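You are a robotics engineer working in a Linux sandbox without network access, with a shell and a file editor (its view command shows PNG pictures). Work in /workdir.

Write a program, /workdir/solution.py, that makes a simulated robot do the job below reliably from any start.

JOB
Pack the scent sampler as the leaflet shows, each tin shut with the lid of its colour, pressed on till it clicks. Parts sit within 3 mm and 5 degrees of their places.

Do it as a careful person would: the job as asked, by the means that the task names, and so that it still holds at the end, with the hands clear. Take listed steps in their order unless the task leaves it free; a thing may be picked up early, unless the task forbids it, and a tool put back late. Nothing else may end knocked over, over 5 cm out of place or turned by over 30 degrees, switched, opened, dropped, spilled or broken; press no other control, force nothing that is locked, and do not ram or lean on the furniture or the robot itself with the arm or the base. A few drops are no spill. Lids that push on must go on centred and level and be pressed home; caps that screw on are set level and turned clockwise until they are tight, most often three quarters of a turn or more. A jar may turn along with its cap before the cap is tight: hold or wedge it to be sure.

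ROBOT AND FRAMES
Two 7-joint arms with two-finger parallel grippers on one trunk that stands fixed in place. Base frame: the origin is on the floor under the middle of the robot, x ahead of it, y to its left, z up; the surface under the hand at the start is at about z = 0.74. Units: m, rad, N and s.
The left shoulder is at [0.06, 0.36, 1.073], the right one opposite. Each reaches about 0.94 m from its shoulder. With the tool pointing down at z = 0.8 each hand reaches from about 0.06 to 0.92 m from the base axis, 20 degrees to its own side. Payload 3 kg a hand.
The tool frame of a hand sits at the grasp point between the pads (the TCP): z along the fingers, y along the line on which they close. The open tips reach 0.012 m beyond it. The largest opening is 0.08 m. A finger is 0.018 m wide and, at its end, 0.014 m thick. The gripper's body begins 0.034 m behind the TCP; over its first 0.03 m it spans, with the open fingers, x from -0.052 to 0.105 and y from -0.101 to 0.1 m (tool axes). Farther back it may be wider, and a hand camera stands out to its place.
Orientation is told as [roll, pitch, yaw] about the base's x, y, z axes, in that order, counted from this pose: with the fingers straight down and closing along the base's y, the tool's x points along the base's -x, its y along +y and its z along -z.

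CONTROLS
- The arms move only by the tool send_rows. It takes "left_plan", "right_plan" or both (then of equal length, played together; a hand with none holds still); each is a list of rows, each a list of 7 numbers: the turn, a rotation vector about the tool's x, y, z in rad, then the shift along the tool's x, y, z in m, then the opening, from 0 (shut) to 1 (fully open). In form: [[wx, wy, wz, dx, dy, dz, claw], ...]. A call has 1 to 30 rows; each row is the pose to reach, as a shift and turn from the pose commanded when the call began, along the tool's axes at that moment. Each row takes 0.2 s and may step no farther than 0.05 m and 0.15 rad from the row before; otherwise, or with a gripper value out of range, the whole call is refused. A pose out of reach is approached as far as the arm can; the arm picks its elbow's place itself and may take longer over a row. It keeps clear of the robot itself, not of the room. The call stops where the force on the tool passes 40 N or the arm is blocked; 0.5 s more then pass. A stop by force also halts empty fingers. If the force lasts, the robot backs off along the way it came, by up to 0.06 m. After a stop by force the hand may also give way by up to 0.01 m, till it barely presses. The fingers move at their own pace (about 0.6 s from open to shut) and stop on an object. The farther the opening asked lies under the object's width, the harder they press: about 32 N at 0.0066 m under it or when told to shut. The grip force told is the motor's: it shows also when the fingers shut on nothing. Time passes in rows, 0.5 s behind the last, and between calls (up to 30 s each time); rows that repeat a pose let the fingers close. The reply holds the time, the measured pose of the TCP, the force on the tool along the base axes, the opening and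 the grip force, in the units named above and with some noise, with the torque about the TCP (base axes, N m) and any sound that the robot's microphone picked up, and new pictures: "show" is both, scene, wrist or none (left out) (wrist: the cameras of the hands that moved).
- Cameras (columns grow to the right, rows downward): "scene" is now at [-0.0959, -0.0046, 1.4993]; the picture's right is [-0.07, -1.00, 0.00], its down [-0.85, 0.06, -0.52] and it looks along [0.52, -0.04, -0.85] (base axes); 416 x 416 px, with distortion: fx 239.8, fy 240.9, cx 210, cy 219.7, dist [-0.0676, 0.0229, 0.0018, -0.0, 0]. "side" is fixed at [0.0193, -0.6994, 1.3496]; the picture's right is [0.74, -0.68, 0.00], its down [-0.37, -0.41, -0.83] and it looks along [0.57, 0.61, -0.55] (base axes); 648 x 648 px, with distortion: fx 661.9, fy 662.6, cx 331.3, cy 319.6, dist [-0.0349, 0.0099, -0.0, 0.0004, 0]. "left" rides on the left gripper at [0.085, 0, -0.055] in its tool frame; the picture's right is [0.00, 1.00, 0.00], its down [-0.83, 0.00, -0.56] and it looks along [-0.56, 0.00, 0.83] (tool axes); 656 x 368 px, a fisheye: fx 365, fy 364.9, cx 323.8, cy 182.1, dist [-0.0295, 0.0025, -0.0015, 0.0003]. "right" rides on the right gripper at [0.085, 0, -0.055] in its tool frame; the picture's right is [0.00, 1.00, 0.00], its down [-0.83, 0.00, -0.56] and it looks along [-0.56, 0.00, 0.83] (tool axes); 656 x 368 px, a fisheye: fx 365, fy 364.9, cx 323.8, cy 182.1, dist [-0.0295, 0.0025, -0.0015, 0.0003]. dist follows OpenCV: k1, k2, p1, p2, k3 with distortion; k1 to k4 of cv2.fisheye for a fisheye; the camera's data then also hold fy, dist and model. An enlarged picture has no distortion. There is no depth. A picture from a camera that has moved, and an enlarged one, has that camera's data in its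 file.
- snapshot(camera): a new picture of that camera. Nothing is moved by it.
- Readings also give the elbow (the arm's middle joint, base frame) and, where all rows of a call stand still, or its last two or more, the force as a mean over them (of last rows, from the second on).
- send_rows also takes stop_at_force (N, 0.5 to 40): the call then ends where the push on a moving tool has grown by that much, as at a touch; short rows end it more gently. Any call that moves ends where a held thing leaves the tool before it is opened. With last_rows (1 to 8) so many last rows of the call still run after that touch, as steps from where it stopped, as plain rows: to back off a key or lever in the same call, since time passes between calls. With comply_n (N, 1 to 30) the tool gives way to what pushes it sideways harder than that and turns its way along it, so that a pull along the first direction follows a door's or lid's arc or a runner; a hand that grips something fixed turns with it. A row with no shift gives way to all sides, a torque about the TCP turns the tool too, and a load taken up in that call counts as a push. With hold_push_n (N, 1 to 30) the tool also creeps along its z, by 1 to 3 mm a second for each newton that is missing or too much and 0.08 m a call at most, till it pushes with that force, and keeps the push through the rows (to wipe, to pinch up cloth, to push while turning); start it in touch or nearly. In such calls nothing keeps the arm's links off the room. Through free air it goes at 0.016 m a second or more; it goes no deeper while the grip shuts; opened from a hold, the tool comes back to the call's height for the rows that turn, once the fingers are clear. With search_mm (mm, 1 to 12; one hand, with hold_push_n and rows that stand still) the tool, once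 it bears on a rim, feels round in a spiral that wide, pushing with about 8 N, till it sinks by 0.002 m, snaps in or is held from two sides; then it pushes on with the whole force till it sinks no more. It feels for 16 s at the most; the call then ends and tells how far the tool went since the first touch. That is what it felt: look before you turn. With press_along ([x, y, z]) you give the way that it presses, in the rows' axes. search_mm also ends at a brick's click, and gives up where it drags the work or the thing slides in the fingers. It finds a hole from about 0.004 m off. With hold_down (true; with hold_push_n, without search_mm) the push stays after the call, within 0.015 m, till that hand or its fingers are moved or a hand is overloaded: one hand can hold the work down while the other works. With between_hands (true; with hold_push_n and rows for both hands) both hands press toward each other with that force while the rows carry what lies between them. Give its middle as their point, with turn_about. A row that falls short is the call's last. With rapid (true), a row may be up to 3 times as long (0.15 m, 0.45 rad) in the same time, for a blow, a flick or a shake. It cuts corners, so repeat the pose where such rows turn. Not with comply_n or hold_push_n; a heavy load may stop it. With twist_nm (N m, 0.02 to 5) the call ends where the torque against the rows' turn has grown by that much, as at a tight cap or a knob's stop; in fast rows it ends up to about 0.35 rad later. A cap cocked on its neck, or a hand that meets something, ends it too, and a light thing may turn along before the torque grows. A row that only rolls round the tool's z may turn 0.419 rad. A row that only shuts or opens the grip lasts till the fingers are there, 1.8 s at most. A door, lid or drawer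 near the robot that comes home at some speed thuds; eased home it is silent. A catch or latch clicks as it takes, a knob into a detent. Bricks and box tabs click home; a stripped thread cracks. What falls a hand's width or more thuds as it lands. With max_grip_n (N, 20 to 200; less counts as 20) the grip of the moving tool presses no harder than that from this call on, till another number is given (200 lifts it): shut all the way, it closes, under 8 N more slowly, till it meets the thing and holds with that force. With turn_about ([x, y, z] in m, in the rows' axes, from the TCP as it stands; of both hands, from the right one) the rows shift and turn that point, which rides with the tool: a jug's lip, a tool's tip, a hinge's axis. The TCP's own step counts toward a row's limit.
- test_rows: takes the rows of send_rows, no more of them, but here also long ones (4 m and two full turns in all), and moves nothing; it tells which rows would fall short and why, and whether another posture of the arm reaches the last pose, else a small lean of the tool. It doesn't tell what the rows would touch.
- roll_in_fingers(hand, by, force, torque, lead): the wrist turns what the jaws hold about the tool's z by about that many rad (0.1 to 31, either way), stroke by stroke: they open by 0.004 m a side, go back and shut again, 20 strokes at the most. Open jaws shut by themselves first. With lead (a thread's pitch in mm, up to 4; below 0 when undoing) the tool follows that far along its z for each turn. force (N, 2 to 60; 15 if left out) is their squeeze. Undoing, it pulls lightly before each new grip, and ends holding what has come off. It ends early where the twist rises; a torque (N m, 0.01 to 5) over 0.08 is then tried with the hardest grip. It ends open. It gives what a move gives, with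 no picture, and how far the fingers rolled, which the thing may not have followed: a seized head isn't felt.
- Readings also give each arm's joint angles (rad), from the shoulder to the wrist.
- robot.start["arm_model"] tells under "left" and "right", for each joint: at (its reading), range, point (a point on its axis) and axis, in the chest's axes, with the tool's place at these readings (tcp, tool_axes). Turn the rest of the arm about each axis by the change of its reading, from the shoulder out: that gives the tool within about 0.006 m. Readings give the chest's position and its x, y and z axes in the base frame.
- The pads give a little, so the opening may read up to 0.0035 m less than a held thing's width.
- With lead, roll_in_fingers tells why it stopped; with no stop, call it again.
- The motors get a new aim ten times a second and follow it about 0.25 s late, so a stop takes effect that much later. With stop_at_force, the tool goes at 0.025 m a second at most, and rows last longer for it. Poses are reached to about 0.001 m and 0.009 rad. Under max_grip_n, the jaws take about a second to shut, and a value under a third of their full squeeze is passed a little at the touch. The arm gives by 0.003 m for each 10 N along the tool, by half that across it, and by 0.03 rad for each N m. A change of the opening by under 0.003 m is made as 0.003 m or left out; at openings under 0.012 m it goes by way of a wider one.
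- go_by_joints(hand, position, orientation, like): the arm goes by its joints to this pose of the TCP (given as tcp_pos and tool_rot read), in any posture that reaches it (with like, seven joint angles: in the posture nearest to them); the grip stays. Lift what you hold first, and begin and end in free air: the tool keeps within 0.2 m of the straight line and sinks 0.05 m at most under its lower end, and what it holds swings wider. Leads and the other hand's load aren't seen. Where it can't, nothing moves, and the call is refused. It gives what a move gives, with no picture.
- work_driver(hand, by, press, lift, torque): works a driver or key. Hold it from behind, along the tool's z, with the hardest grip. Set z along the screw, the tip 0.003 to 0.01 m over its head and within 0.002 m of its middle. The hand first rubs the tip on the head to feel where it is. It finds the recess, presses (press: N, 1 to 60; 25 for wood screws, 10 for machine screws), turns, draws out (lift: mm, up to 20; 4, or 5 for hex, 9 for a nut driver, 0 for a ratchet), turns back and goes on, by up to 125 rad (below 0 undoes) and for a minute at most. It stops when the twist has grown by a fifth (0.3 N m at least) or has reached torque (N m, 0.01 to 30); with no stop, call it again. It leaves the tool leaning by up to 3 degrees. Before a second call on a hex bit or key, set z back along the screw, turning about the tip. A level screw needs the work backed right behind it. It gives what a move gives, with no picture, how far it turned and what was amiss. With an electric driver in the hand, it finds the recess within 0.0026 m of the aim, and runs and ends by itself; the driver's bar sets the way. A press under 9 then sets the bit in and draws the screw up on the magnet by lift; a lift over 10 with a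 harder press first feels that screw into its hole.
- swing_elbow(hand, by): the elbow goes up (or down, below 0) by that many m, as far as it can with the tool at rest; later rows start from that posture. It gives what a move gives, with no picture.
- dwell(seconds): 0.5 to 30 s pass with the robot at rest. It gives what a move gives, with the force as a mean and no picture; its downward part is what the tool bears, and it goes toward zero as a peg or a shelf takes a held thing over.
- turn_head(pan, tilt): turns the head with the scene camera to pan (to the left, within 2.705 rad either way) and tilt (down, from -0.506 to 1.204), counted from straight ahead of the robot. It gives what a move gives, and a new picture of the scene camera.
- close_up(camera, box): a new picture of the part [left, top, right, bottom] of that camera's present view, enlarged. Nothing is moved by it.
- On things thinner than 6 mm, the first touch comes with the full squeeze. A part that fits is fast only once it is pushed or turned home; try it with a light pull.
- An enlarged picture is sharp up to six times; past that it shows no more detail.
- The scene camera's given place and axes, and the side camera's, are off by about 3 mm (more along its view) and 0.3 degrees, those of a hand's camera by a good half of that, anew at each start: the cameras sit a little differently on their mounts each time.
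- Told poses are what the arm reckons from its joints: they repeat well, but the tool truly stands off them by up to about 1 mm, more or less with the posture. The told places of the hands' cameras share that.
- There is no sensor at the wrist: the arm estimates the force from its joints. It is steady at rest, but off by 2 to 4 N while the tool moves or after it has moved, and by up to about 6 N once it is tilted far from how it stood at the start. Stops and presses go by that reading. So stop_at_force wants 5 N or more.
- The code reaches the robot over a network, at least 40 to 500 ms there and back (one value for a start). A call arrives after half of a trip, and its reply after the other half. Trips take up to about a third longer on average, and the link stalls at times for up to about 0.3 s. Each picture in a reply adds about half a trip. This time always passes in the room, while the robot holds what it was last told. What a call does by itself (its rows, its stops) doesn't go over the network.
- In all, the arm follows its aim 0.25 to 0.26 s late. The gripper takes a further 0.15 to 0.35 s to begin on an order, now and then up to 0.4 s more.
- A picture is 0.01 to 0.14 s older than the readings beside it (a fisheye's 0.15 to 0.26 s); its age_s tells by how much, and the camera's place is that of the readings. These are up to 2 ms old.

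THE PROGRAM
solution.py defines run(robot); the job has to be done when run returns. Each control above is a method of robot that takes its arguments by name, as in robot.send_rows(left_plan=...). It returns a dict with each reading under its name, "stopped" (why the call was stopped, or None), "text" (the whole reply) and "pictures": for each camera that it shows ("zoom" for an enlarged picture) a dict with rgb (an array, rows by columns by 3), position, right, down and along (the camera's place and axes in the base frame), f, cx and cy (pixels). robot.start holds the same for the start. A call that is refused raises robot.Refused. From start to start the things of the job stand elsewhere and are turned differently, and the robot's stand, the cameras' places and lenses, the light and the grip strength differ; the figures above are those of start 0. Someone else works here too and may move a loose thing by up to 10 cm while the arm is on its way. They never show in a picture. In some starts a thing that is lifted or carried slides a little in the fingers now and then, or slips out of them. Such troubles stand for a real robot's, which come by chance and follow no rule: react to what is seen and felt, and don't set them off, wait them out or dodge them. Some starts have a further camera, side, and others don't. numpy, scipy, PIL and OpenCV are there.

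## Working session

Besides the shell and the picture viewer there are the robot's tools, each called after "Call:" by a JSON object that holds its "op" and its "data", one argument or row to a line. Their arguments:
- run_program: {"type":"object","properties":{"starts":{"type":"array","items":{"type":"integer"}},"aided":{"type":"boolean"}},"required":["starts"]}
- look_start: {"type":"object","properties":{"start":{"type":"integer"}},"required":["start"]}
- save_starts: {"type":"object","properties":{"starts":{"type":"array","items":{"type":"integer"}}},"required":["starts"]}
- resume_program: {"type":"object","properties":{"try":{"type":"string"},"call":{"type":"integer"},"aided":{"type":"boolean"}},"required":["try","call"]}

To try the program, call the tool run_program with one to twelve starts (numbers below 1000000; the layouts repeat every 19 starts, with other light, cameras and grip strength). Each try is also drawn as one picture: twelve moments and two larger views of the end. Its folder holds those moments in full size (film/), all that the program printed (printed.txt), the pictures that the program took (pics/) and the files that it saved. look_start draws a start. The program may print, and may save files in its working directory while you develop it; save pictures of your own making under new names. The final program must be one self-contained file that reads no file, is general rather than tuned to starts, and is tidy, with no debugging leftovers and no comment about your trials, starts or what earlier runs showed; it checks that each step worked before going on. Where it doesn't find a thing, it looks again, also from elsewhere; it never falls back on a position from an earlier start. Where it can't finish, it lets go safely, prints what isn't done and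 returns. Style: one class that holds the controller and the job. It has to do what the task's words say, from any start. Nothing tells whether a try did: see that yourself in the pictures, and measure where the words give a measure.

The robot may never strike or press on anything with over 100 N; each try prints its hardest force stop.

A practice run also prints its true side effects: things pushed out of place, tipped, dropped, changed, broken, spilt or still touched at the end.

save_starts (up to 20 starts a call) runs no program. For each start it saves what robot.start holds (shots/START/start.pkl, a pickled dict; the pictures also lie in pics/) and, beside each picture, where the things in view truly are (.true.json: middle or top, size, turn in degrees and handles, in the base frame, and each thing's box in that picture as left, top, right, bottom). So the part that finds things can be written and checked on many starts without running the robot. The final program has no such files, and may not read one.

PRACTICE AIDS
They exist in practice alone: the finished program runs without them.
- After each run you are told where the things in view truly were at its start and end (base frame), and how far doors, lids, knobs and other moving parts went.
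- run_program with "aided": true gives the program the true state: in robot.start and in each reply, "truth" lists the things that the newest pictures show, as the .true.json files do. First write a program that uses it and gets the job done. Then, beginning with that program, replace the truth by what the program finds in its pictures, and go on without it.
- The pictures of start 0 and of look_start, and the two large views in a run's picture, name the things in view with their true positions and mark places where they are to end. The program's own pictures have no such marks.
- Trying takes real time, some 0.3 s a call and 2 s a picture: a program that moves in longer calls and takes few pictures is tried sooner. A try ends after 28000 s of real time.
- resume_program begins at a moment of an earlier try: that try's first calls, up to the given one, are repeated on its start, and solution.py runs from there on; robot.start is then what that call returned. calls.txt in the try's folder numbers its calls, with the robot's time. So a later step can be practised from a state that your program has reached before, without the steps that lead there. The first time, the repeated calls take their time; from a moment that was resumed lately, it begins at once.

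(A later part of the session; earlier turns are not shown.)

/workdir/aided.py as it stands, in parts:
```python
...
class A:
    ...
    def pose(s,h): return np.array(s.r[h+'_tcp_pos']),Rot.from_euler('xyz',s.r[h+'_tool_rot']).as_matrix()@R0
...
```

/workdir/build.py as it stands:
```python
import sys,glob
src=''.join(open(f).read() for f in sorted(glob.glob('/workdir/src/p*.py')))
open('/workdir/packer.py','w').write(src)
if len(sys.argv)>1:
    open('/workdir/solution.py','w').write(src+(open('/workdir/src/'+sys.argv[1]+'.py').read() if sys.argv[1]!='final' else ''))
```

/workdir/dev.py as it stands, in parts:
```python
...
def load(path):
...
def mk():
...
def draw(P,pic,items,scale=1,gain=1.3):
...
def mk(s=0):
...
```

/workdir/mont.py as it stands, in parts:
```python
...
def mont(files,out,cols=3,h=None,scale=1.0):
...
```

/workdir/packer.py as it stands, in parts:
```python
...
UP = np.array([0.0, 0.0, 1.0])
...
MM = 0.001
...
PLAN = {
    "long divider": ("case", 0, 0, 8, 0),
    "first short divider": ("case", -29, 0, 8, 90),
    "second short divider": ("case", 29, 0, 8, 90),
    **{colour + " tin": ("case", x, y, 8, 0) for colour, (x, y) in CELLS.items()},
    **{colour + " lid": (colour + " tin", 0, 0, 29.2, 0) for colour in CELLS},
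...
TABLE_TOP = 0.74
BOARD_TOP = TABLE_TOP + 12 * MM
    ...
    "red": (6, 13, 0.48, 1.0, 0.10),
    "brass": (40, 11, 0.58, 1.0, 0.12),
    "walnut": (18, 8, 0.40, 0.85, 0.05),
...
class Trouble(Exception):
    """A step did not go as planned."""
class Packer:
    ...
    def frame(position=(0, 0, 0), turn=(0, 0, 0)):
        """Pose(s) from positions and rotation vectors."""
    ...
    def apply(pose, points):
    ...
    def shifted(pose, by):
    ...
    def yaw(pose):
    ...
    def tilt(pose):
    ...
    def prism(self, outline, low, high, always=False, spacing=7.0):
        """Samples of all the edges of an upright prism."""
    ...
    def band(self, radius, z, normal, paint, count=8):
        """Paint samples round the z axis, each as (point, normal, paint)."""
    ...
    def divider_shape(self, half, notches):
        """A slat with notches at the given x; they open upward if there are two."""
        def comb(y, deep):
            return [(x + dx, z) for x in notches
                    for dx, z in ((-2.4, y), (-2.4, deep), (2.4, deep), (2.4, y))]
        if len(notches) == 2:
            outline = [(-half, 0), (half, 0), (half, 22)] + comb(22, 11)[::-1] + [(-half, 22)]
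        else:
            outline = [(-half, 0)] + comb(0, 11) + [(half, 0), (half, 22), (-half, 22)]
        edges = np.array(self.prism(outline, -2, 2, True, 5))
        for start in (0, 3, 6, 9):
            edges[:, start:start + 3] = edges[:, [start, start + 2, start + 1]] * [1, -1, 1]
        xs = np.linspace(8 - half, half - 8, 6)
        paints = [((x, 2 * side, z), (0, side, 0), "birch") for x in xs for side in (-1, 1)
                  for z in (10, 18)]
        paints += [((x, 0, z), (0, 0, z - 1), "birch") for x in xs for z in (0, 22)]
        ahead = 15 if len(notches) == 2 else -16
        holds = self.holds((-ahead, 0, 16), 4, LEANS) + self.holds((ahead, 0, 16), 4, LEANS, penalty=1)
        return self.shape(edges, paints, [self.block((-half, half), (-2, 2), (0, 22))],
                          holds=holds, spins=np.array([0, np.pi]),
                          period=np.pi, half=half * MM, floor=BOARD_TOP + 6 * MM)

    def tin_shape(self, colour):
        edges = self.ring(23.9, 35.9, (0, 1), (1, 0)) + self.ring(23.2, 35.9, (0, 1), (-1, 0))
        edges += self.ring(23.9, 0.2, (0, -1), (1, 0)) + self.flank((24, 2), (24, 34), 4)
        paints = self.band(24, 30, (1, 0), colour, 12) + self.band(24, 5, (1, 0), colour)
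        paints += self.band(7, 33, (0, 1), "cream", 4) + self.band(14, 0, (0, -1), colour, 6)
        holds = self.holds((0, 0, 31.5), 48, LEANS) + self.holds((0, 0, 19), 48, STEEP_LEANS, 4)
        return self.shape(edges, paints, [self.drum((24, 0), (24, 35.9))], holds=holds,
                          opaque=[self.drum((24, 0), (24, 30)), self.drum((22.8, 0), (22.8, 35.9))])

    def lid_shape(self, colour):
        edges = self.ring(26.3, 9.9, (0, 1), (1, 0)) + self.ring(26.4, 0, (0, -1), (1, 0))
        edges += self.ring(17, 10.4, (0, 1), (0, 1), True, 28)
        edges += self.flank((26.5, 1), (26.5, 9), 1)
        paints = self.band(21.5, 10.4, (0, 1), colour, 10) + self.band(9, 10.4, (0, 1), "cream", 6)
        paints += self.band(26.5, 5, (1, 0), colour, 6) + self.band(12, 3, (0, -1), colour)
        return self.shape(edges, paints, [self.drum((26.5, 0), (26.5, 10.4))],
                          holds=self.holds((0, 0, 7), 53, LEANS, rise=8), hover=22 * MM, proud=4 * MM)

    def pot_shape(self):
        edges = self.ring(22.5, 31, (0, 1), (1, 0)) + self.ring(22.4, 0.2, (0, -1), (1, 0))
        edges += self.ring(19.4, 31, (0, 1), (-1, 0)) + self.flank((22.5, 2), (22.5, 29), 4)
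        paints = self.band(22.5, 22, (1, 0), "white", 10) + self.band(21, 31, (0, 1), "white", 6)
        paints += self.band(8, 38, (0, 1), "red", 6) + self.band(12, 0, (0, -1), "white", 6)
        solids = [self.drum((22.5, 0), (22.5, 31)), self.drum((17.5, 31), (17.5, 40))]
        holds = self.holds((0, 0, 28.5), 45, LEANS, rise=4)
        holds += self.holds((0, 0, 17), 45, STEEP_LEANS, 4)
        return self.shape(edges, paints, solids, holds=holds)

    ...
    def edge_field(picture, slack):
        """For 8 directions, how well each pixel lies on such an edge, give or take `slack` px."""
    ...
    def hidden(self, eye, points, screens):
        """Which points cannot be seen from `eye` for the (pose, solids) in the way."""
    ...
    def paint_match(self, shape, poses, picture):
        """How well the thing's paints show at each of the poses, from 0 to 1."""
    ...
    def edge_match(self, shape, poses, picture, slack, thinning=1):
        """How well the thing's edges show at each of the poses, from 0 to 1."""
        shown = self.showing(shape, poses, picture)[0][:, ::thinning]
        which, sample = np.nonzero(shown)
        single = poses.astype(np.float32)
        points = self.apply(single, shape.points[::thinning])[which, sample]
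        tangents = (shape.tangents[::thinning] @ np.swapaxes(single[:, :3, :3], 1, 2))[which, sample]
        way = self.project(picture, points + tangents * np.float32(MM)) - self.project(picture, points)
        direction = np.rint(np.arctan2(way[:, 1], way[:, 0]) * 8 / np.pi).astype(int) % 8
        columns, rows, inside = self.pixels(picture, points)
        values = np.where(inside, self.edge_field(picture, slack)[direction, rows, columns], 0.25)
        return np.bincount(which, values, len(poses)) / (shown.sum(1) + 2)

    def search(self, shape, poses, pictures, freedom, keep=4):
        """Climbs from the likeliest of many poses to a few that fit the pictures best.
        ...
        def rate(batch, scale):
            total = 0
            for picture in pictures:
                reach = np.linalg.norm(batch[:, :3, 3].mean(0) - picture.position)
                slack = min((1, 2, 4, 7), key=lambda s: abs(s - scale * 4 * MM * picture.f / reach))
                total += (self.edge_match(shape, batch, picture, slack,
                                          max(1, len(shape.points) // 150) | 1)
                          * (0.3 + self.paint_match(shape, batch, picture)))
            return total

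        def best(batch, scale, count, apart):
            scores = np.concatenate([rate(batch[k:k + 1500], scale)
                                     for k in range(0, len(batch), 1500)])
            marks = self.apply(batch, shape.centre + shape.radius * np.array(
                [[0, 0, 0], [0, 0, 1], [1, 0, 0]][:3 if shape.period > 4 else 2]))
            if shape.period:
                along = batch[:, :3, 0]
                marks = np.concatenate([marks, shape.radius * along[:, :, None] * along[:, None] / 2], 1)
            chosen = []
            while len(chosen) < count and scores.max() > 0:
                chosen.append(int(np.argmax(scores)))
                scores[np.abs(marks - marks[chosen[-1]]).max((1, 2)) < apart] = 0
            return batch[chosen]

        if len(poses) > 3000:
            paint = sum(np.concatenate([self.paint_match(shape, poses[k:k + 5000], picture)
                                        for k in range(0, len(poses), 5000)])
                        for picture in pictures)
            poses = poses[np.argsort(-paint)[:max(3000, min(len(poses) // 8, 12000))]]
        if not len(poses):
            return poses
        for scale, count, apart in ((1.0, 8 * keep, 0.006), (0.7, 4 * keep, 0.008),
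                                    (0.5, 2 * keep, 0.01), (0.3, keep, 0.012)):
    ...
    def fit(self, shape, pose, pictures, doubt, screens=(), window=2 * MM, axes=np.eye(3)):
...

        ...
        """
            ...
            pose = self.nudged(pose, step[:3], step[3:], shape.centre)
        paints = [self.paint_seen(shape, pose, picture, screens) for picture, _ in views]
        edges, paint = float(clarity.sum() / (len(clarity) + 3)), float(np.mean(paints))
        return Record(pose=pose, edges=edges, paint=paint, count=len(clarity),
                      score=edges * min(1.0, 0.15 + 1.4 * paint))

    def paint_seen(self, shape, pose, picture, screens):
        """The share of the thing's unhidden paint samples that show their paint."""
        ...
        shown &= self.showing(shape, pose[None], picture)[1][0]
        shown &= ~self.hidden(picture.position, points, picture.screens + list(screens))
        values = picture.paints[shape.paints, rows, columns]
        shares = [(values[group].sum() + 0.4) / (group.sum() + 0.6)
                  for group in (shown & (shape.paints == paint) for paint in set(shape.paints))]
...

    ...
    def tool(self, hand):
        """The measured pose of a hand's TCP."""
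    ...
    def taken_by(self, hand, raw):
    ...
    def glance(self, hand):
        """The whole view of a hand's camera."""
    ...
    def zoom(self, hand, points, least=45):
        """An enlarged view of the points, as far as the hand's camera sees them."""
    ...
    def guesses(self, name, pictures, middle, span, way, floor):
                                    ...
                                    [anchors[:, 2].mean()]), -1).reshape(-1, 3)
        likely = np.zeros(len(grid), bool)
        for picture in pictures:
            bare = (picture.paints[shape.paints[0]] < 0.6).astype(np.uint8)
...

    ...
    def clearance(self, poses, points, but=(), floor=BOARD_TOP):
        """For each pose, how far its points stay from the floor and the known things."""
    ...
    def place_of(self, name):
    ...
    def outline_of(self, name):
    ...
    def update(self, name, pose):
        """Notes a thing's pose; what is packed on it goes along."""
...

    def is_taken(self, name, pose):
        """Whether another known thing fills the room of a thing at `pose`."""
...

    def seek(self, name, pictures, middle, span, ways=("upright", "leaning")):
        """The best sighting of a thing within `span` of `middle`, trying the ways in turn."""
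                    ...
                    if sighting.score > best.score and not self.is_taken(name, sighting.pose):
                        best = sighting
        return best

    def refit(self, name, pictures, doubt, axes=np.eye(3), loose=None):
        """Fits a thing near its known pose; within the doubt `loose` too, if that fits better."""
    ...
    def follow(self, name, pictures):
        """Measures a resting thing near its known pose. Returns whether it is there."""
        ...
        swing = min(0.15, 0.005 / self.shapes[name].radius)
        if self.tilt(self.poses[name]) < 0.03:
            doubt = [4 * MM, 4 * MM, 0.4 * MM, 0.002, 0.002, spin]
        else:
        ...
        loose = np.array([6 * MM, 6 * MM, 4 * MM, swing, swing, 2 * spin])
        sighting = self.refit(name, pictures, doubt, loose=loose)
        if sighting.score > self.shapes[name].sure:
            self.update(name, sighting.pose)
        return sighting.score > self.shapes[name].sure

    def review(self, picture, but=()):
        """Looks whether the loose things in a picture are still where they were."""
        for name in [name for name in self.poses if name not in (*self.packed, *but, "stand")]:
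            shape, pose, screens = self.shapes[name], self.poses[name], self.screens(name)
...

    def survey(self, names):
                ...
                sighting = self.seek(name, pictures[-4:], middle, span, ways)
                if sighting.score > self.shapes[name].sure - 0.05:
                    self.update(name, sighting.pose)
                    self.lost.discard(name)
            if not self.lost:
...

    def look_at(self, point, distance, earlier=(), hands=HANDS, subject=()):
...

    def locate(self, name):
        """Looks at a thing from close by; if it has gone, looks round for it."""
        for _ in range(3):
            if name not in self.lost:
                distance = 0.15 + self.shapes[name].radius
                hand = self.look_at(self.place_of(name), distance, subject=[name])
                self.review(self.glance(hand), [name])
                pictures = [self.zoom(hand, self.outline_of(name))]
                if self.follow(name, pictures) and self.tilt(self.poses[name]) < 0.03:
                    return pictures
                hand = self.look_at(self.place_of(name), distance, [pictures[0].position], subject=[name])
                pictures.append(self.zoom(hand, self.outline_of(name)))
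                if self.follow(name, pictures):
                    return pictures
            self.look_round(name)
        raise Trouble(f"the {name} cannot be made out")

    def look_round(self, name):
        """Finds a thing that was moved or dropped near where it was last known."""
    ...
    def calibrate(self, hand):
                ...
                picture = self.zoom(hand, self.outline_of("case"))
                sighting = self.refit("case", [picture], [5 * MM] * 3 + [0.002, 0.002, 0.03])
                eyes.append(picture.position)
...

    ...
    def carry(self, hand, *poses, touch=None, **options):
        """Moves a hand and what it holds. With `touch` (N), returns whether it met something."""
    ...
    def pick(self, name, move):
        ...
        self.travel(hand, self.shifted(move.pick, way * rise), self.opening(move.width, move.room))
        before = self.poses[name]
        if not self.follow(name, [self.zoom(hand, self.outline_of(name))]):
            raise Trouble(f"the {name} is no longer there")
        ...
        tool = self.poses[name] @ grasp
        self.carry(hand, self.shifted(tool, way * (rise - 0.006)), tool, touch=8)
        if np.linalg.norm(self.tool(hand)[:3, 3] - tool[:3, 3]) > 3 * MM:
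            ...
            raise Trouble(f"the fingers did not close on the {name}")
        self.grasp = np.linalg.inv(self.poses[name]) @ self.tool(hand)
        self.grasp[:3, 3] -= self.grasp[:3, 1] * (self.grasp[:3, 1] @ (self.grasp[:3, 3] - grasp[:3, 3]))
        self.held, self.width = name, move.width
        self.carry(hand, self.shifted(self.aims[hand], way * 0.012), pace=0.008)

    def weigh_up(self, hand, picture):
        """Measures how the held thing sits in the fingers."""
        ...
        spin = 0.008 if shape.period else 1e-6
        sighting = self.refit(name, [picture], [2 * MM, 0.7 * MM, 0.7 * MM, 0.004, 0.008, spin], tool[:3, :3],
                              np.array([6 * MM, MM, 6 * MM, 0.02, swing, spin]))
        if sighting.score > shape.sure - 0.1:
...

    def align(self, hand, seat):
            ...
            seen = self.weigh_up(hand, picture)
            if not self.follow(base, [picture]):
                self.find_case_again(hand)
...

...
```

View /workdir/v/a.png

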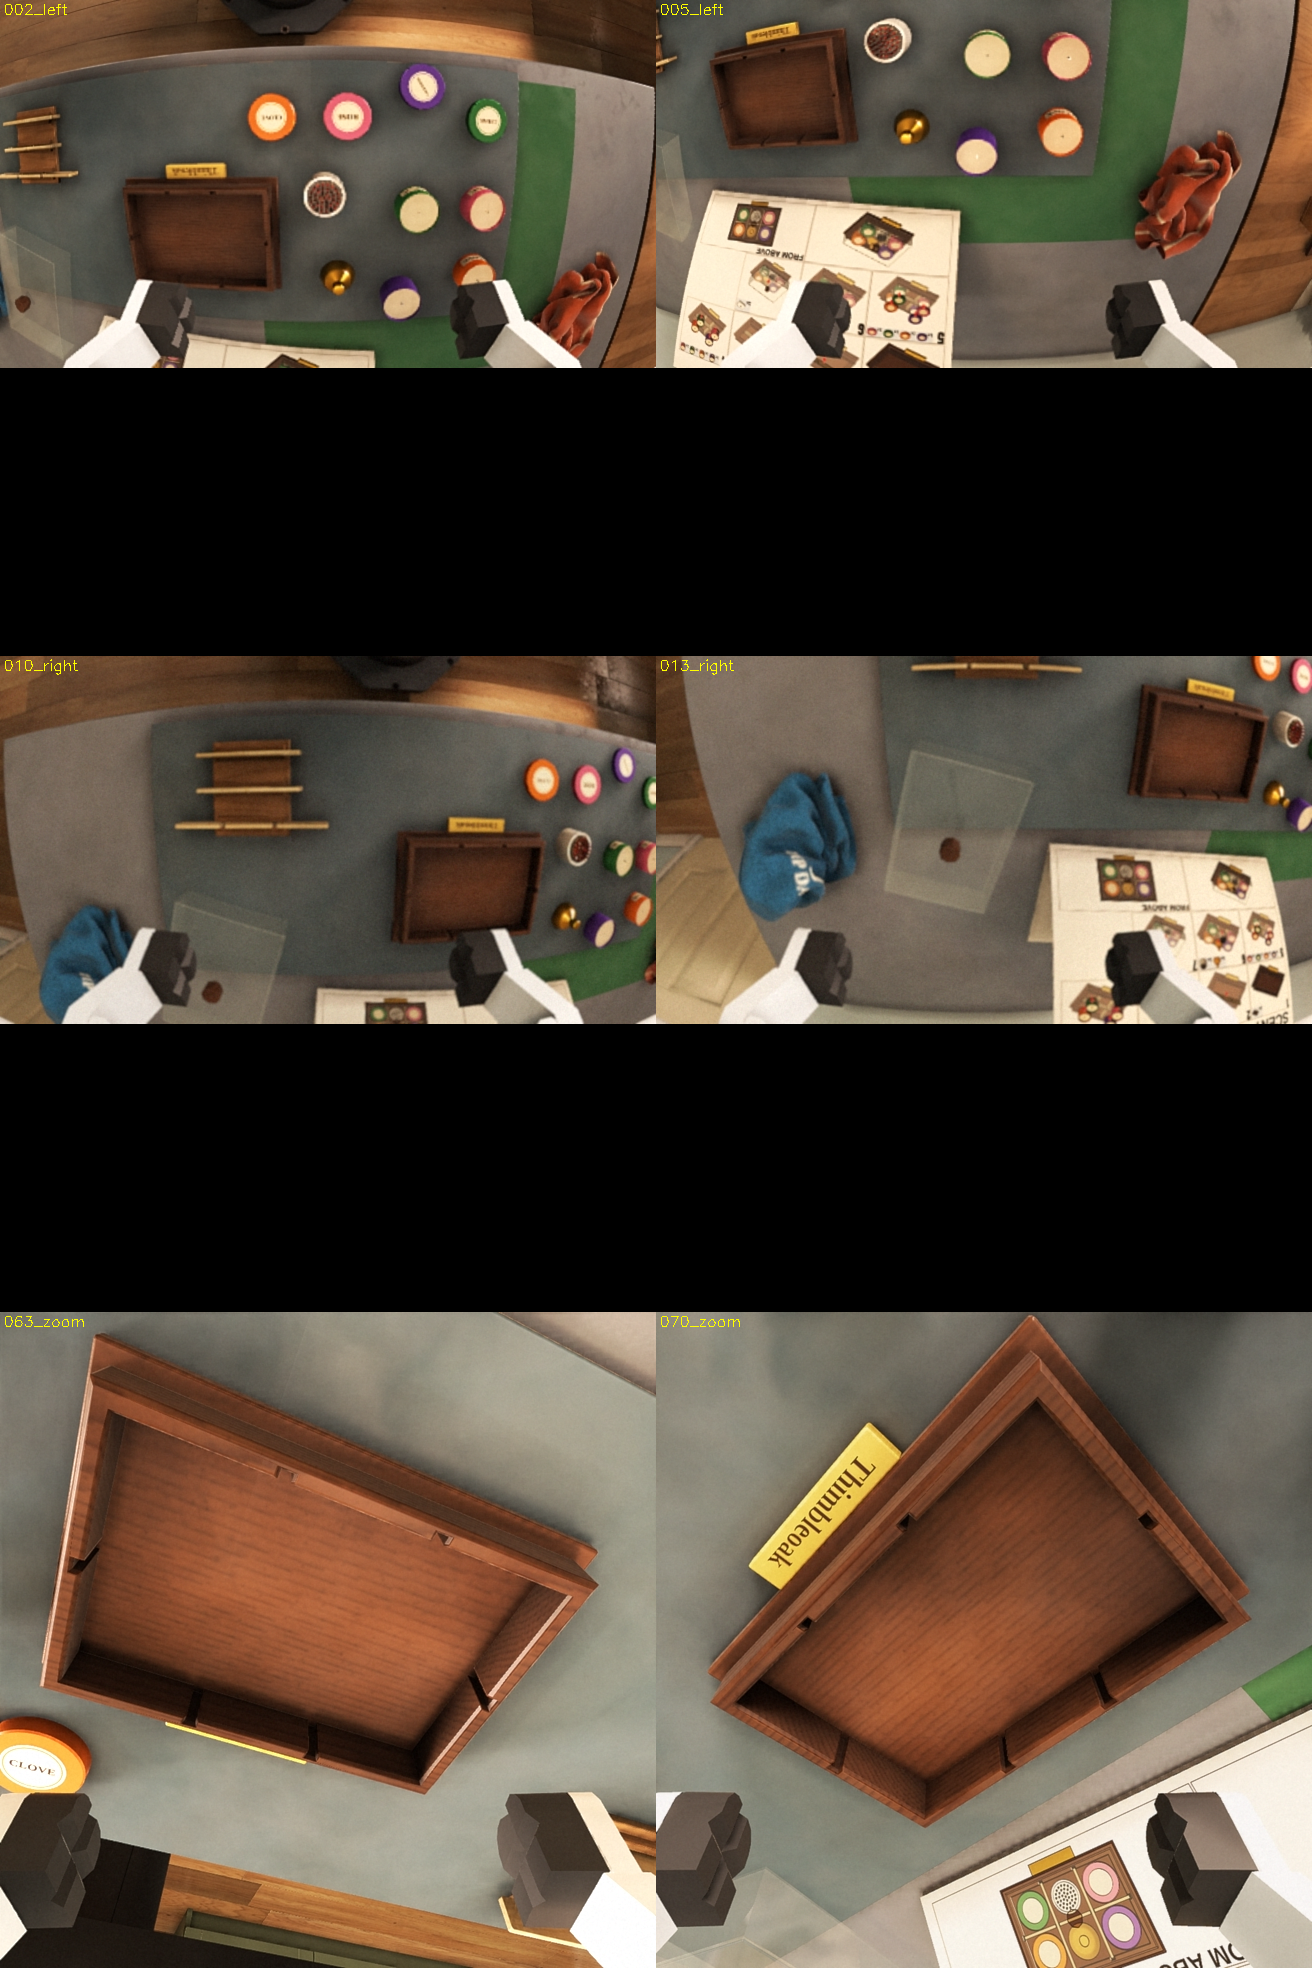

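```bash
cd /workdir; cat > ed.py <<'EOF'
import glob
def rep(a,b,count=1):
    hits=[f for f in glob.glob('/workdir/src/p*.py') if a in open(f).read()]
    assert len(hits)==1,(a,hits); s=open(hits[0]).read(); assert s.count(a)==count,(a,s.count(a)); open(hits[0],'w').write(s.replace(a,b))
def span(a,b,new):
    """replace from the start of text a up to the start of text b (or end of file if b is None)"""
    hits=[f for f in glob.glob('/workdir/src/p*.py') if a in open(f).read()]
    assert len(hits)==1,(a,hits); s=open(hits[0]).read(); i=s.index(a); j=s.index(b,i+1) if b else len(s); open(hits[0],'w').write(s[:i]+new+s[j:])
def method(name,new):
    """replace a whole method (decorators are kept)"""
    import re
    a='    def %s('%name; hits=[f for f in glob.glob('/workdir/src/p*.py') if a in open(f).read()]
    assert len(hits)==1,(a,hits); s=open(hits[0]).read(); i=s.index(a); m=re.search(r'\n\n(    def |    @|    # ---|\ndef )',s[i:])
    j=i+m.start()+1 if m else len(s); open(hits[0],'w').write(s[:i]+new+(s[j:] if new else s[j+1:]))
EOF
python - <<'EOF'
from ed import *
rep('"brass": (40, 11, 0.58, 1.0, 0.12)','"brass": (43, 14, 0.50, 1.0, 0.12)')
rep('self.band(7, 33, (0, 1), "cream", 4)','self.band(7, 36, (0, 1), "cream", 4)')
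rep('self.band(8, 38, (0, 1), "red", 6)','self.band(8, 40, (0, 1), "red", 8)')
rep('self.band(12, 3, (0, -1), colour)','self.band(12, 0, (0, -1), colour)')
rep('''        shown &= ~self.hidden(picture.position, points, picture.screens + list(screens))
''','''        shown &= ~self.hidden(picture.position, points,
                              [(pose, shape.opaque), *picture.screens, *screens])
''')
rep('''        values = np.where(inside, self.edge_field(picture, slack)[direction, rows, columns], 0.25)
        return np.bincount(which, values, len(poses)) / (shown.sum(1) + 2)
''','''        values = self.edge_field(picture, slack)[direction, rows, columns] * inside
        return np.array([np.bincount(which, part, len(poses)) for part in (values, inside)]) / (
            shown.sum(1) + 2)
''')
rep('"""How well the thing\'s edges show at each of the poses, from 0 to 1."""','"""For each of the poses, the shares of the thing\'s edges that show and that are in view."""')
span('            total = 0\n','        def best(','''            total, views = 0, 0.5
            for picture in pictures:
                reach = np.linalg.norm(batch[:, :3, 3].mean(0) - picture.position)
                slack = min((1, 2, 4, 7), key=lambda s: abs(s - scale * 4 * MM * picture.f / reach))
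                edges, in_view = self.edge_match(shape, batch, picture, slack,
                                                 max(1, len(shape.points) // 150) | 1)
                total += edges * (0.3 + self.paint_match(shape, batch, picture))
                views += in_view
            return total / views

''')
span('            paint = sum(np.concatenate(','            poses = poses[np.argsort','''            paint = np.array([np.concatenate([self.paint_match(shape, poses[k:k + 5000], picture)
                                              for k in range(0, len(poses), 5000)])
                              for picture in pictures])
            paint = paint.max(0) + paint.mean(0)
''')
rep('''        paints = [self.paint_seen(shape, pose, picture, screens) for picture, _ in views]
        edges, paint = float(clarity.sum() / (len(clarity) + 3)), float(np.mean(paints))
''','''        paint = np.average([self.paint_seen(shape, pose, picture, screens) for picture, _ in views],
                           weights=[len(chosen) for _, chosen in views])
        edges = clarity.sum() / (len(clarity) + 3)
''')
rep('''        likely = np.zeros(len(grid), bool)
        for picture in pictures:''','''        solid = [other for other in self.poses if other not in self.may_overlap(name)]
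        grid = grid[self.clearance(self.frame(grid), np.zeros((1, 3)), solid, -np.inf) > 4 * MM]
        likely = np.zeros(len(grid), bool)
        for picture in pictures:''')
rep('''        solid = [other for other in self.poses if other not in self.may_overlap(name)]
        grid = grid[self.clearance(self.frame(grid), np.zeros((1, 3)), solid, -np.inf) > 4 * MM]
''','''        grid = grid[self.clearance(self.frame(grid), np.zeros((1, 3)), self.may_overlap(name),
                                   -np.inf) > 4 * MM]
''')
method('is_taken','''    def may_overlap(self, name):
        """The things that may seem to share a thing's room: it fits on them, or they on it."""
        if name in ("case", "cover"):
            return [name, "case", "cover", *self.packed]
        others = [name, "stand", "case", "cover", *self.lost]
        if name.endswith("divider"):
            return others + [other for other in self.packed if other.endswith("divider")]
        return others + [name.replace("lid", "tin"), name.replace("tin", "lid")] * (
            name.replace("lid", "tin") in self.packed)

    def is_taken(self, name, pose):
        """Whether a sighting of a thing at `pose` is really one of another known thing."""
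        shape = self.shapes[name]
        if name.endswith("divider"):
            return any(abs(other[:3, 0] @ pose[:3, 0]) > 0.95 and np.abs(
                self.apply(np.linalg.inv(other) @ pose, shape.centre[None])[0] - shape.centre
            ).dot([10, 100, 30]) < 1.2 for other in (
                self.poses[key] for key in self.poses if key.endswith("divider") and key != name))
        inner = shape.centre + (shape.skin - shape.centre) * 0.6
        return self.clearance(pose[None], inner, self.may_overlap(name), -np.inf)[0] < -1.5 * MM

    def settled(self, name, pose):
        """A nearly level pose set level on what the thing stands on; any other pose as it is."""
        heights = np.array([TABLE_TOP, BOARD_TOP, self.shapes[name].floor])
        if name in PLAN and PLAN[name][0] in self.poses:
            goal = self.goal(name)[:3, 3]
            if np.linalg.norm(goal[:2] - pose[:2, 3]) < 0.008:
                heights = goal[2:]
        height = heights[np.argmin(np.abs(heights - pose[2, 3]))]
        if self.tilt(pose) > 0.06 or abs(height - pose[2, 3]) > 0.007:
            return pose
        return self.frame((*pose[:2, 3], height), UP * self.yaw(pose))
''')
method('refit','''    def refit(self, name, pose, pictures, doubt, axes=np.eye(3), loose=None):
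        """Fits a thing near the pose expected; within the doubt `loose` too, if that fits better."""
        shape, screens = self.shapes[name], self.screens(name)
        fits = [self.fit(shape, pose, pictures, doubt, screens, axes=axes)]
        if loose is not None and fits[0].edges < 0.85:
            freedom = np.abs(np.kron(np.eye(2), axes)) @ loose / 2
            fits += [self.fit(shape, start, pictures, loose, screens, 3 * MM, axes)
                     for start in (pose, *self.search(shape, pose[None], pictures, freedom, 2))]
        for fit in fits:
            fit.score = fit.edges * min(1, 0.6 + fit.paint) - 0.06 * (fit is not fits[0])
        return max(fits, key=lambda fit: fit.score)
''')
rep('''        if self.tilt(self.poses[name]) < 0.03:
            doubt =''','''        pose = self.settled(name, self.poses[name])
        if self.tilt(pose) < 0.03:
            doubt =''')
rep('self.refit(name, pictures, doubt, loose=loose)','self.refit(name, pose, pictures, doubt, loose=loose)')
rep('self.refit("case", [picture], [5','self.refit("case", self.poses["case"], [picture], [5')
rep('self.refit(name, [picture], [2 * MM','self.refit(name, self.poses[name], [picture], [2 * MM')
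rep('''                        best = sighting
        return best''','''                        best, sighting.pose = sighting, self.settled(name, sighting.pose)
        return best''')
rep('''                if sighting.score > self.shapes[name].sure - 0.05:
                    self.update(name, sighting.pose)
                    self.lost''','''                if sighting.score > self.shapes[name].sure:
                    self.update(name, sighting.pose)
                    self.lost''')
EOF
cat >> dev.py <<'EOF'
def state(run,call):
    """Packer + picture as they were at a picture call of a logged run"""
    import packer
    s=pickle.load(open(f'runs/{run}/st%03d.pkl'%call,'rb')); P=mk(int(run.split('start')[1])%19)
    P.poses,P.camera_shifts,P.held,P.grasp,P.packed,P.T=s['poses'],s['shifts'],s['held'],s['grasp'],s['packed'],s['T']; P.readings={**P.readings,**s['readings']}
    (cam,meta),=s['pic'].items()
    sts=sorted(glob.glob(f'runs/{run}/st*.pkl')); fs=[f for f in sorted(glob.glob(f'runs/{run}/pics/*.png'),key=lambda f:int(f.split('/')[-1].split('_')[0])) if '/000_' not in f]
    f=fs[sts.index(f'runs/{run}/st%03d.pkl'%call)]; raw=dict(meta,rgb=cv2.imread(f)[:,:,::-1].copy())
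    hand=min(('left','right'),key=lambda h:np.linalg.norm(P.tool(h)[:3,3]-raw['position'])); P.working=hand
    return P,P.taken_by(hand,raw)
def calls(run): return [int(f.split('st')[-1][:-4]) for f in sorted(glob.glob(f'runs/{run}/st*.pkl'))]
EOF
python build.py log; cat > t6.py <<'EOF'
from dev import *
import sys,time,packer
run=sys.argv[1]; cs=calls(run)[:4]; pics=[state(run,c)[1] for c in cs]; P,_=state(run,cs[-1]); P.poses={}; P.lost=set(['leaflet','case',*packer.PLAN]); out=[]
t=time.time()
for n in ['leaflet','case',*packer.PLAN]:
    r=P.seek(n,pics,*(((0.85,-0.1),(0.25,0.35)) if n=='leaflet' else packer.WORKING_AREA),['upright']+['leaning']*(n in packer.PLAN))
    if r.score>P.shapes[n].sure: P.update(n,r.pose); P.lost.discard(n)
    out.append('%s %.2f %s'%(n[:2]+n.split()[-1][0],r.score,np.round(r.pose[:3,3]*1000).astype(int) if r.score else ''))
print(' | '.join(out),'%.0fs'%(time.time()-t))
EOF
OMP_NUM_THREADS=1 python t6.py 011_start26
```

```text
lel 0.61 [794 -27 740] | cac 0.72 [623 -43 752] | lod 0.63 [ 544 -311  758] | fid 0.71 [ 464 -318  758] | sed 0.67 [ 504 -311  758] | put 0.72 [704 205 752] | ort 0.74 [678 303 752] | grt 0.72 [587 217 752] | pit 0.77 [587 302 752] | pul 0.78 [446 223 752] | orl 0.84 [483  52 752] | grl 0.79 [483 307 752] | pil 0.87 [483 136 752] | map 0.77 [568 111 752] | snb 0.71 [679 127 752] | coc 0.50 [ 742 -364  752] 32s
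```

```bash
cd /workdir; python - <<'EOF'
from ed import *
rep('''        edges = np.array(self.prism(outline, -2, 2, True, 5))
''','''        edges = np.array([row for row in self.prism(outline, -2, 2, True, 5) if abs(row[3]) > 0.5]
                         + [row for row in self.prism(outline, -2, 2, True, 1.8) if abs(row[3]) < 0.5])
''')
EOF
python build.py log
```

```text
(no output)
```

Call:
{"op": "run_program", "data": {
  "starts": [26],
  "aided": true
}}

```text
start 26: the program ran to its end; ended at 852 s after 357 calls; force stops 0; side effects: none; picture: runs/012_start26/film.png
truly, at the start (base frame, m): sampler case middle [0.615, -0.042, 0.767], turned -90.0 degrees; long divider middle [0.543, -0.312, 0.769], turned -90.0 degrees; short divider middle [0.463, -0.312, 0.769], turned -90.0 degrees; short divider middle [0.503, -0.312, 0.769], turned -90.0 degrees; pink tin middle [0.588, 0.303, 0.77], turned -90.0 degrees; green tin middle [0.588, 0.218, 0.77], turned -90.0 degrees; orange tin middle [0.678, 0.303, 0.77], turned -90.0 degrees; purple tin middle [0.704, 0.206, 0.77], turned 120.0 degrees; match pot middle [0.569, 0.112, 0.772], turned 57.0 degrees; snuffer bell middle [0.678, 0.128, 0.772], turned -90.0 degrees; case cover middle [0.74, -0.363, 0.787], turned 164.0 degrees; pink lid middle [0.483, 0.138, 0.757], turned -90.0 degrees; green lid middle [0.483, 0.308, 0.757], turned -90.0 degrees; orange lid middle [0.483, 0.053, 0.757], turned -90.0 degrees; purple lid middle [0.447, 0.224, 0.757], turned -148.0 degrees; divider stand middle [0.503, -0.312, 0.758], turned -90.0 degrees
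truly, at the end (base frame, m): sampler case middle [0.611, -0.046, 0.767], turned -92.0 degrees; long divider middle [0.495, -0.1, 0.763], turned -92.0 degrees; short divider middle [0.464, -0.312, 0.769], turned -90.0 degrees; short divider middle [0.504, -0.312, 0.769], turned -90.0 degrees; pink tin middle [0.588, 0.303, 0.77], turned -90.0 degrees; green tin middle [0.588, 0.218, 0.77], turned -90.0 degrees; orange tin middle [0.678, 0.303, 0.77], turned -90.0 degrees; purple tin middle [0.704, 0.206, 0.77], turned 120.0 degrees; match pot middle [0.569, 0.112, 0.772], turned 57.0 degrees; snuffer bell middle [0.678, 0.128, 0.772], turned -90.0 degrees; case cover middle [0.74, -0.363, 0.787], turned 164.0 degrees; pink lid middle [0.483, 0.138, 0.757], turned -90.0 degrees; green lid middle [0.483, 0.308, 0.757], turned -90.0 degrees; orange lid middle [0.483, 0.053, 0.757], turned -90.0 degrees; purple lid middle [0.447, 0.224, 0.757], turned -148.0 degrees; divider stand middle [0.504, -0.312, 0.758], turned -90.0 degrees
Trying again: the long divider cannot be lined up with its place
Trying again: the long divider cannot be lined up with its place
Trying again: the long divider cannot be lined up with its place
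Trying again: the long divider cannot be lined up with its place
Trying again: the long divider cannot be lined up with its place
Trying again: the long divider cannot be lined up with its place
Trying again: the long divider cannot be lined up with its place
Trying again: the long divider cannot be lined up with its place
Stopped: the long divider could not be put in its place. Not done: long divider, first short divider, second short divider, purple tin, orange tin, green tin, pink tin, purple lid, orange lid, green lid, pink lid, match pot, snuffer bell, cover
```

```bash
cd /workdir; sed -n 18,62p runs/012_start26/log.txt | cut -c1-150
```

```text
 10 calibrate left
 14  refit case e0.67 p0.98 n218 [614.9 -42.3 768. ] y-89.5 t0.0 |err [-0.1 -0.3  1. ] y0 t0
 17  refit case e0.72 p0.98 n215 [615.3 -41.2 767.7] y-89.8 t0.0 |err [0.3 0.8 0.7] y0 t0
 21  refit case e0.66 p0.81 n209 [613.5 -42.3 766.7] y-89.8 t0.0 |err [-1.5 -0.3 -0.3] y0 t0
 21 calibrate [0.8 0.2 0.5]
 21 calibrate right
 27  refit case e0.69 p0.98 n219 [615.5 -41.6 766.9] y-89.9 t0.0 |err [ 0.5  0.4 -0.1] y0 t0
 30  refit case e0.76 p0.91 n206 [615.6 -41.6 766. ] y-89.9 t0.0 |err [ 0.6  0.4 -1. ] y0 t0
 34  refit case e0.73 p0.98 n214 [615.7 -42.  766.6] y-90.1 t0.0 |err [ 0.7  0.  -0.4] y-0 t0
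 34 calibrate [ 0.1 -0.  -0.5]
 34 install long divider
 34  locate long divider
 37   seek first short divider s0.75 [ 462.7 -311.5  769. ] y89.9 t0.0 |err [-0.3  0.5  0. ] y-0 t0
 37   seek second short divider s0.84 [ 502.7 -311.4  769. ] y89.9 t0.0 |err [-0.3  0.6  0. ] y-0 t0
 38   refit long divider e0.87 p0.99 n145 [ 543.3 -311.1  769. ] y89.9 t0.0 |err [0.3 0.9 0. ] y-0 t0
 38  transfer long divider
 38   route right final=True cost 0.4 pick [ 543.3 -326.1  781.5] lean 0 yaw 90 drop [622.8 -57.8 783.5] lean 0 yaw 90 room 4.5 11.5
 38   pick long divider
 41    refit long divider e0.86 p0.79 n98 [ 544.  -323.7  773.4] y90.1 t1.8 |err [  1.  -11.7   4.4] y0 t0
 44   pick gap 3.2
 44   crossing z 0.822
 45   align right
 46    refit long divider e0.84 p0.96 n72 [623.  -33.3 811.5] y90.2 t2.2 |err [ 1.  -2.3  6.5] y0 t2
 46    refit case e0.70 p0.57 n120 [614.5 -42.  767.3] y-90.1 t1.5 |err [-0.5 -0.   0.3] y-0 t0
 46    crossing z 0.822
 48    refit long divider e0.85 p0.96 n72 [621.9 -42.5 812.3] y89.8 t1.5 |err [ 0.9 -2.5  6.3] y-0 t1
 48    refit case e0.60 p0.45 n142 [615.9 -41.8 766.5] y-90.2 t0.0 |err [ 0.9  0.2 -0.5] y-0 t0
 50    refit long divider e0.80 p0.94 n114 [623.4 -41.2 797.1] y90.2 t0.3 |err [ 0.4 -1.2  6.1] y0 t1
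 50    refit case e0.53 p0.26 n114 [615.9 -41.7 766.9] y-90.2 t0.0 |err [ 0.9  0.3 -0.1] y-0 t0
 50    find_case_again right
 53     seek case s0.68 [615.5 -41.9 767. ] y-90.2 t0.0 |err [0.5 0.1 0. ] y-0 t0
 54    refit long divider e0.85 p0.96 n71 [623.  -42.  920.4] y90.1 t0.3 |err [ 1.  -2.   6.4] y0 t1
 54    refit case e0.72 p0.97 n213 [615.4 -41.7 766.8] y-90.0 t0.0 |err [ 0.4  0.3 -0.2] y-0 t0
 57    refit long divider e0.80 p0.96 n113 [622.9 -41.6 797.1] y90.1 t0.3 |err [ 0.9 -1.6  6.1] y0 t2
 57    refit case e0.53 p0.27 n115 [615.9 -41.9 766.9] y-90.3 t0.0 |err [ 0.9  0.1 -0.1] y-0 t0
 57    find_case_again right
 60     seek case s0.68 [615.2 -42.1 767. ] y-90.2 t0.0 |err [ 0.2 -0.1  0. ] y-0 t0
 61    refit long divider e0.84 p0.96 n73 [622.4 -42.4 920.3] y90.0 t0.5 |err [ 0.4 -2.4  6.3] y0 t2
 61    refit case e0.73 p0.97 n213 [615.1 -41.9 766.8] y-90.0 t0.0 |err [ 0.1  0.1 -0.2] y-0 t0
 64    refit long divider e0.80 p0.91 n73 [622.7 -41.  796.6] y90.2 t0.1 |err [ 0.7 -1.   5.6] y0 t2
 64    refit case e0.53 p0.27 n113 [615.8 -41.6 767. ] y-90.3 t0.0 |err [ 0.8  0.4 -0. ] y-0 t0
 64    find_case_again right
 67     seek case s0.70 [615.2 -42.2 767. ] y-90.3 t0.0 |err [ 0.2 -0.2  0. ] y-0 t0
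 67    !! align Trouble('the long divider cannot be lined up with its place')
 67  let_go 
```

```bash
cd /workdir; cat > sh.py <<'EOF'
"""sh.py run scale call:name[,name] ...  -> v/a.png with the fitted outlines (as followed / weighed up)"""
from dev import *
import sys
run=sys.argv[1]; ims=[]
for a in sys.argv[3:]:
    c,ns=a.split(':'); P,pic=state(run,int(c)); items=[]
    for n in filter(None,ns.split(',')):
        n=[k for k in P.shapes if k[:2]+k.split()[-1][0]==n][0]
        ok=P.weigh_up(P.working,pic) if n==P.held else P.follow(n,[pic])
        items.append((P.shapes[n],P.poses[n],P.screens(n))); print(c,n,ok,np.round(P.place_of(n)*1000,1),round(np.degrees(P.tilt(P.poses[n])),1))
    im=draw(P,pic,items); cv2.putText(im,c,(5,20),0,0.7,(0,255,255),2); ims.append(im)
mont(ims,'v/a.png',min(len(ims),3 if float(sys.argv[2])<0.9 else 2),scale=float(sys.argv[2]))
EOF
python sh.py 012_start26 1 41:lod 46:lod,cac 50:lod,cac 38:lod
```

```text
41 long divider True [ 543.7 -311.7  769.1] 0.0
46 long divider True [623.  -33.3 811.6] 2.2
46 case True [614.5 -42.  767.3] 1.5
50 long divider True [623.4 -41.2 797.1] 0.3
50 case False [615.9 -41.8 766.5] 0.0
38 long divider True [ 543.3 -311.1  769. ] 0.0
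```

View /workdir/v/a.png

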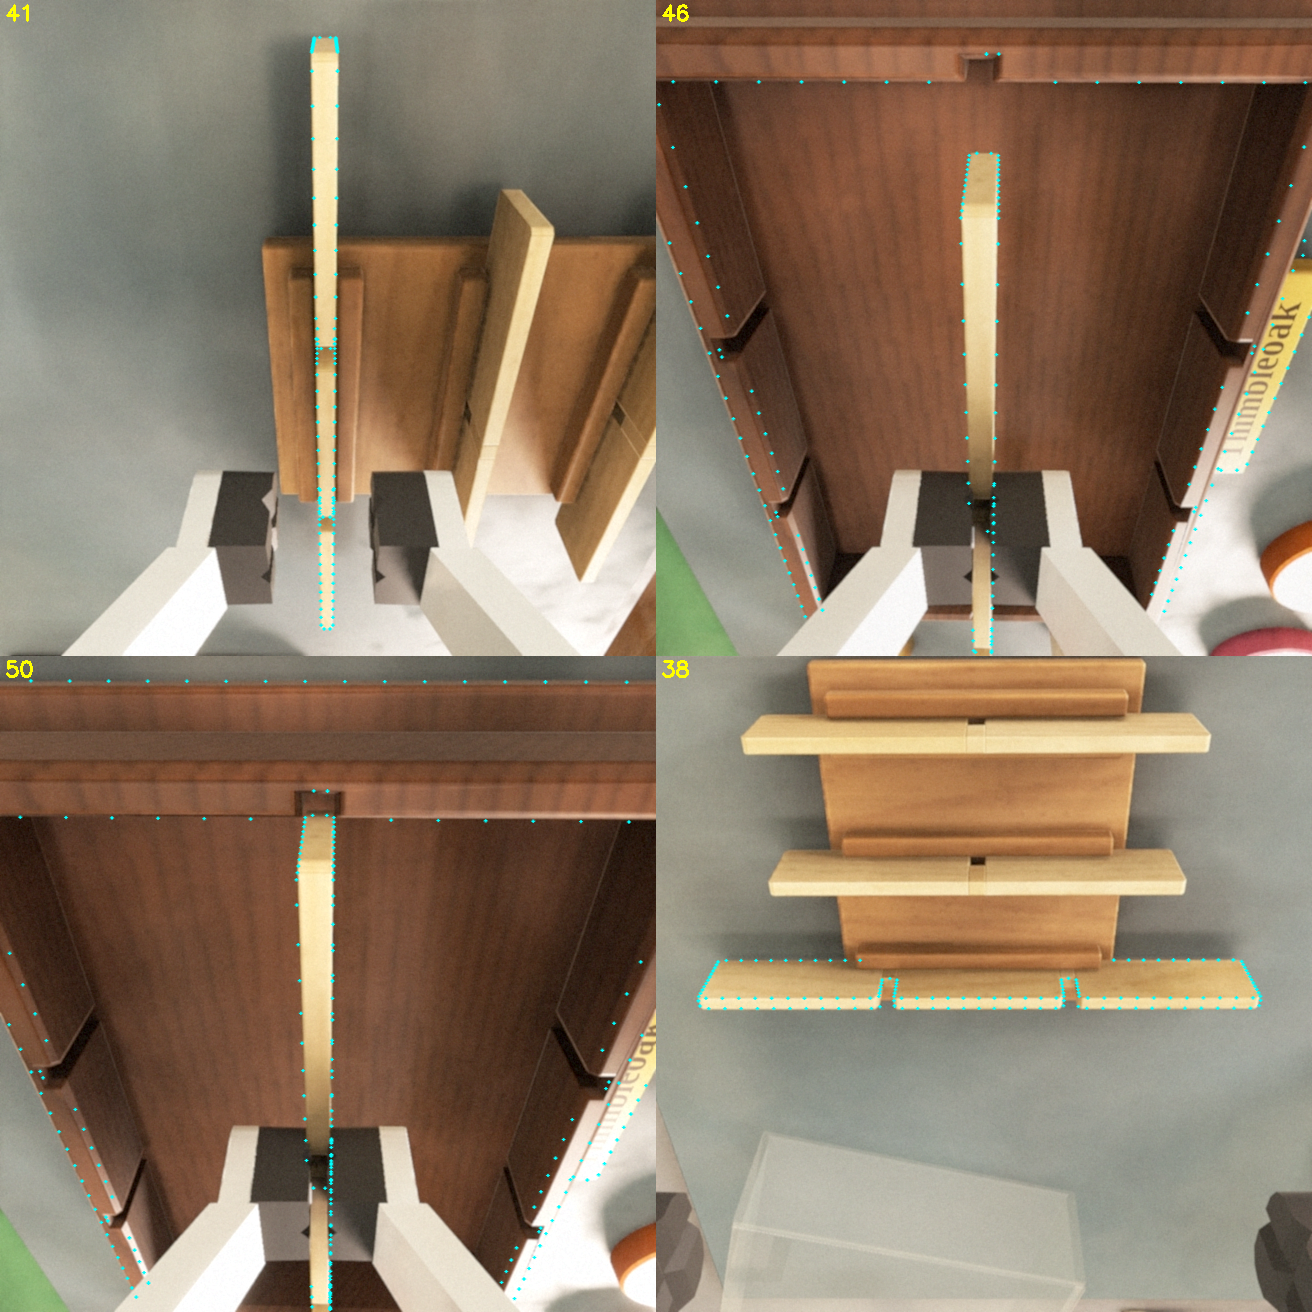

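```bash
cd /workdir; python - <<'EOF'
from ed import *
method('refit','''    def refit(self, name, pose, pictures, doubt, *wider, axes=np.eye(3)):
        """Fits a thing near the pose expected, or within a `wider` doubt if that fits far better."""
        shape, screens = self.shapes[name], self.screens(name)

        def rated(start, spread, window, handicap):
            fit = self.fit(shape, start, pictures, spread, screens, window, axes)
            fit.score = fit.edges * min(1, 0.7 + fit.paint) - handicap
            return fit

        best = rated(pose, doubt, 2 * MM, 0.0)
        for spread in wider:
            if best.score < 0.75:
                freedom = np.abs(np.kron(np.eye(2), axes)) @ spread / 2
                starts = [pose, *self.search(shape, pose[None], pictures, freedom, 2)]
                fits = [rated(start, spread, 3 * MM, 0.09) for start in starts]
                best = max([best] + [fit for fit in fits if fit.count > 0.8 * best.count],
                           key=lambda fit: fit.score)
        return best
''')
method('follow','''    def follow(self, name, pictures, sure=None):
        """Measures a resting thing near its known pose. Returns whether it is there.

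        Whether it leans or stands proud is judged only from two pictures or more.
        """
        shape, pose = self.shapes[name], self.settled(name, self.poses[name])
        spin, swing = 0.02 if shape.period else 1e-6, min(0.15, 0.005 / shape.radius)
        doubts = [[2 * MM, 2 * MM, 0.4 * MM, 0.002, 0.002, spin],
                  [7 * MM, 7 * MM, 0.4 * MM, 0.002, 0.002, 3 * spin]]
        if len(pictures) > 1 and name in PLAN:
            doubts = doubts[:2 * int(self.tilt(pose) < 0.01)]
            doubts.append([5 * MM, 5 * MM, 5 * MM, swing, swing, 3 * spin])
        sighting = self.refit(name, pose, pictures, *np.array(doubts))
        found = sighting.score > (sure or shape.sure)
        if found:
            self.update(name, sighting.pose)
        return found
''')
method('locate','''    def locate(self, name):
        """Measures a thing from close by and from two sides; if it has gone, looks round for it."""
        for _ in range(3):
            if name not in self.lost:
                pictures = []
                for _ in range(2):
                    hand = self.look_at(self.place_of(name), 0.15 + self.shapes[name].radius,
                                        [picture.position for picture in pictures], subject=[name])
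                    if not pictures:
                        self.review(self.glance(hand))
                    pictures.append(self.zoom(hand, self.outline_of(name)))
                if self.follow(name, pictures):
                    return pictures
            self.look_round(name)
        raise Trouble(f"the {name} cannot be made out")
''')
rep('def review(self, picture, but=()):','def review(self, picture):')
rep('(*self.packed, *but, "stand")','(*self.packed, *self.lost, "stand")')
span('        before = self.poses[name]\n','        self.carry(hand, self.shifted(tool, way * (rise','''        sighting = self.refit(name, self.poses[name], [self.zoom(hand, self.outline_of(name))],
                              [MM, MM, 0.3 * MM, 0.002, 0.002, 0.005])
        if sighting.score < self.shapes[name].sure - 0.1:
            raise Trouble(f"the {name} is no longer there")
        self.poses[name], tool = sighting.pose, sighting.pose @ grasp
''')
span('        self.grasp = np.linalg.inv(self.poses[name]) @ self.tool(hand)\n','        self.held, self.width = name','''        miss = np.linalg.inv(tool) @ self.tool(hand)
        self.grasp = grasp @ self.frame(miss[:3, 3] * [1, 0, 1], (0, miss[0, 2], 0))
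''')
rep('''[2 * MM, 0.7 * MM, 0.7 * MM, 0.004, 0.008, spin], tool[:3, :3],
                              np.array([6 * MM, MM, 6 * MM, 0.02, swing, spin]))''','''[1.5 * MM, 0.7 * MM, 0.5 * MM, 0.003, 0.006, spin],
                              np.array([6 * MM, MM, 6 * MM, 0.01, swing, spin]), axes=tool[:3, :3])''')
rep('if not self.follow(base, [picture]):','if not self.follow(base, [picture], 0.4):')
EOF
python build.py log
```

```text
(no output)
```

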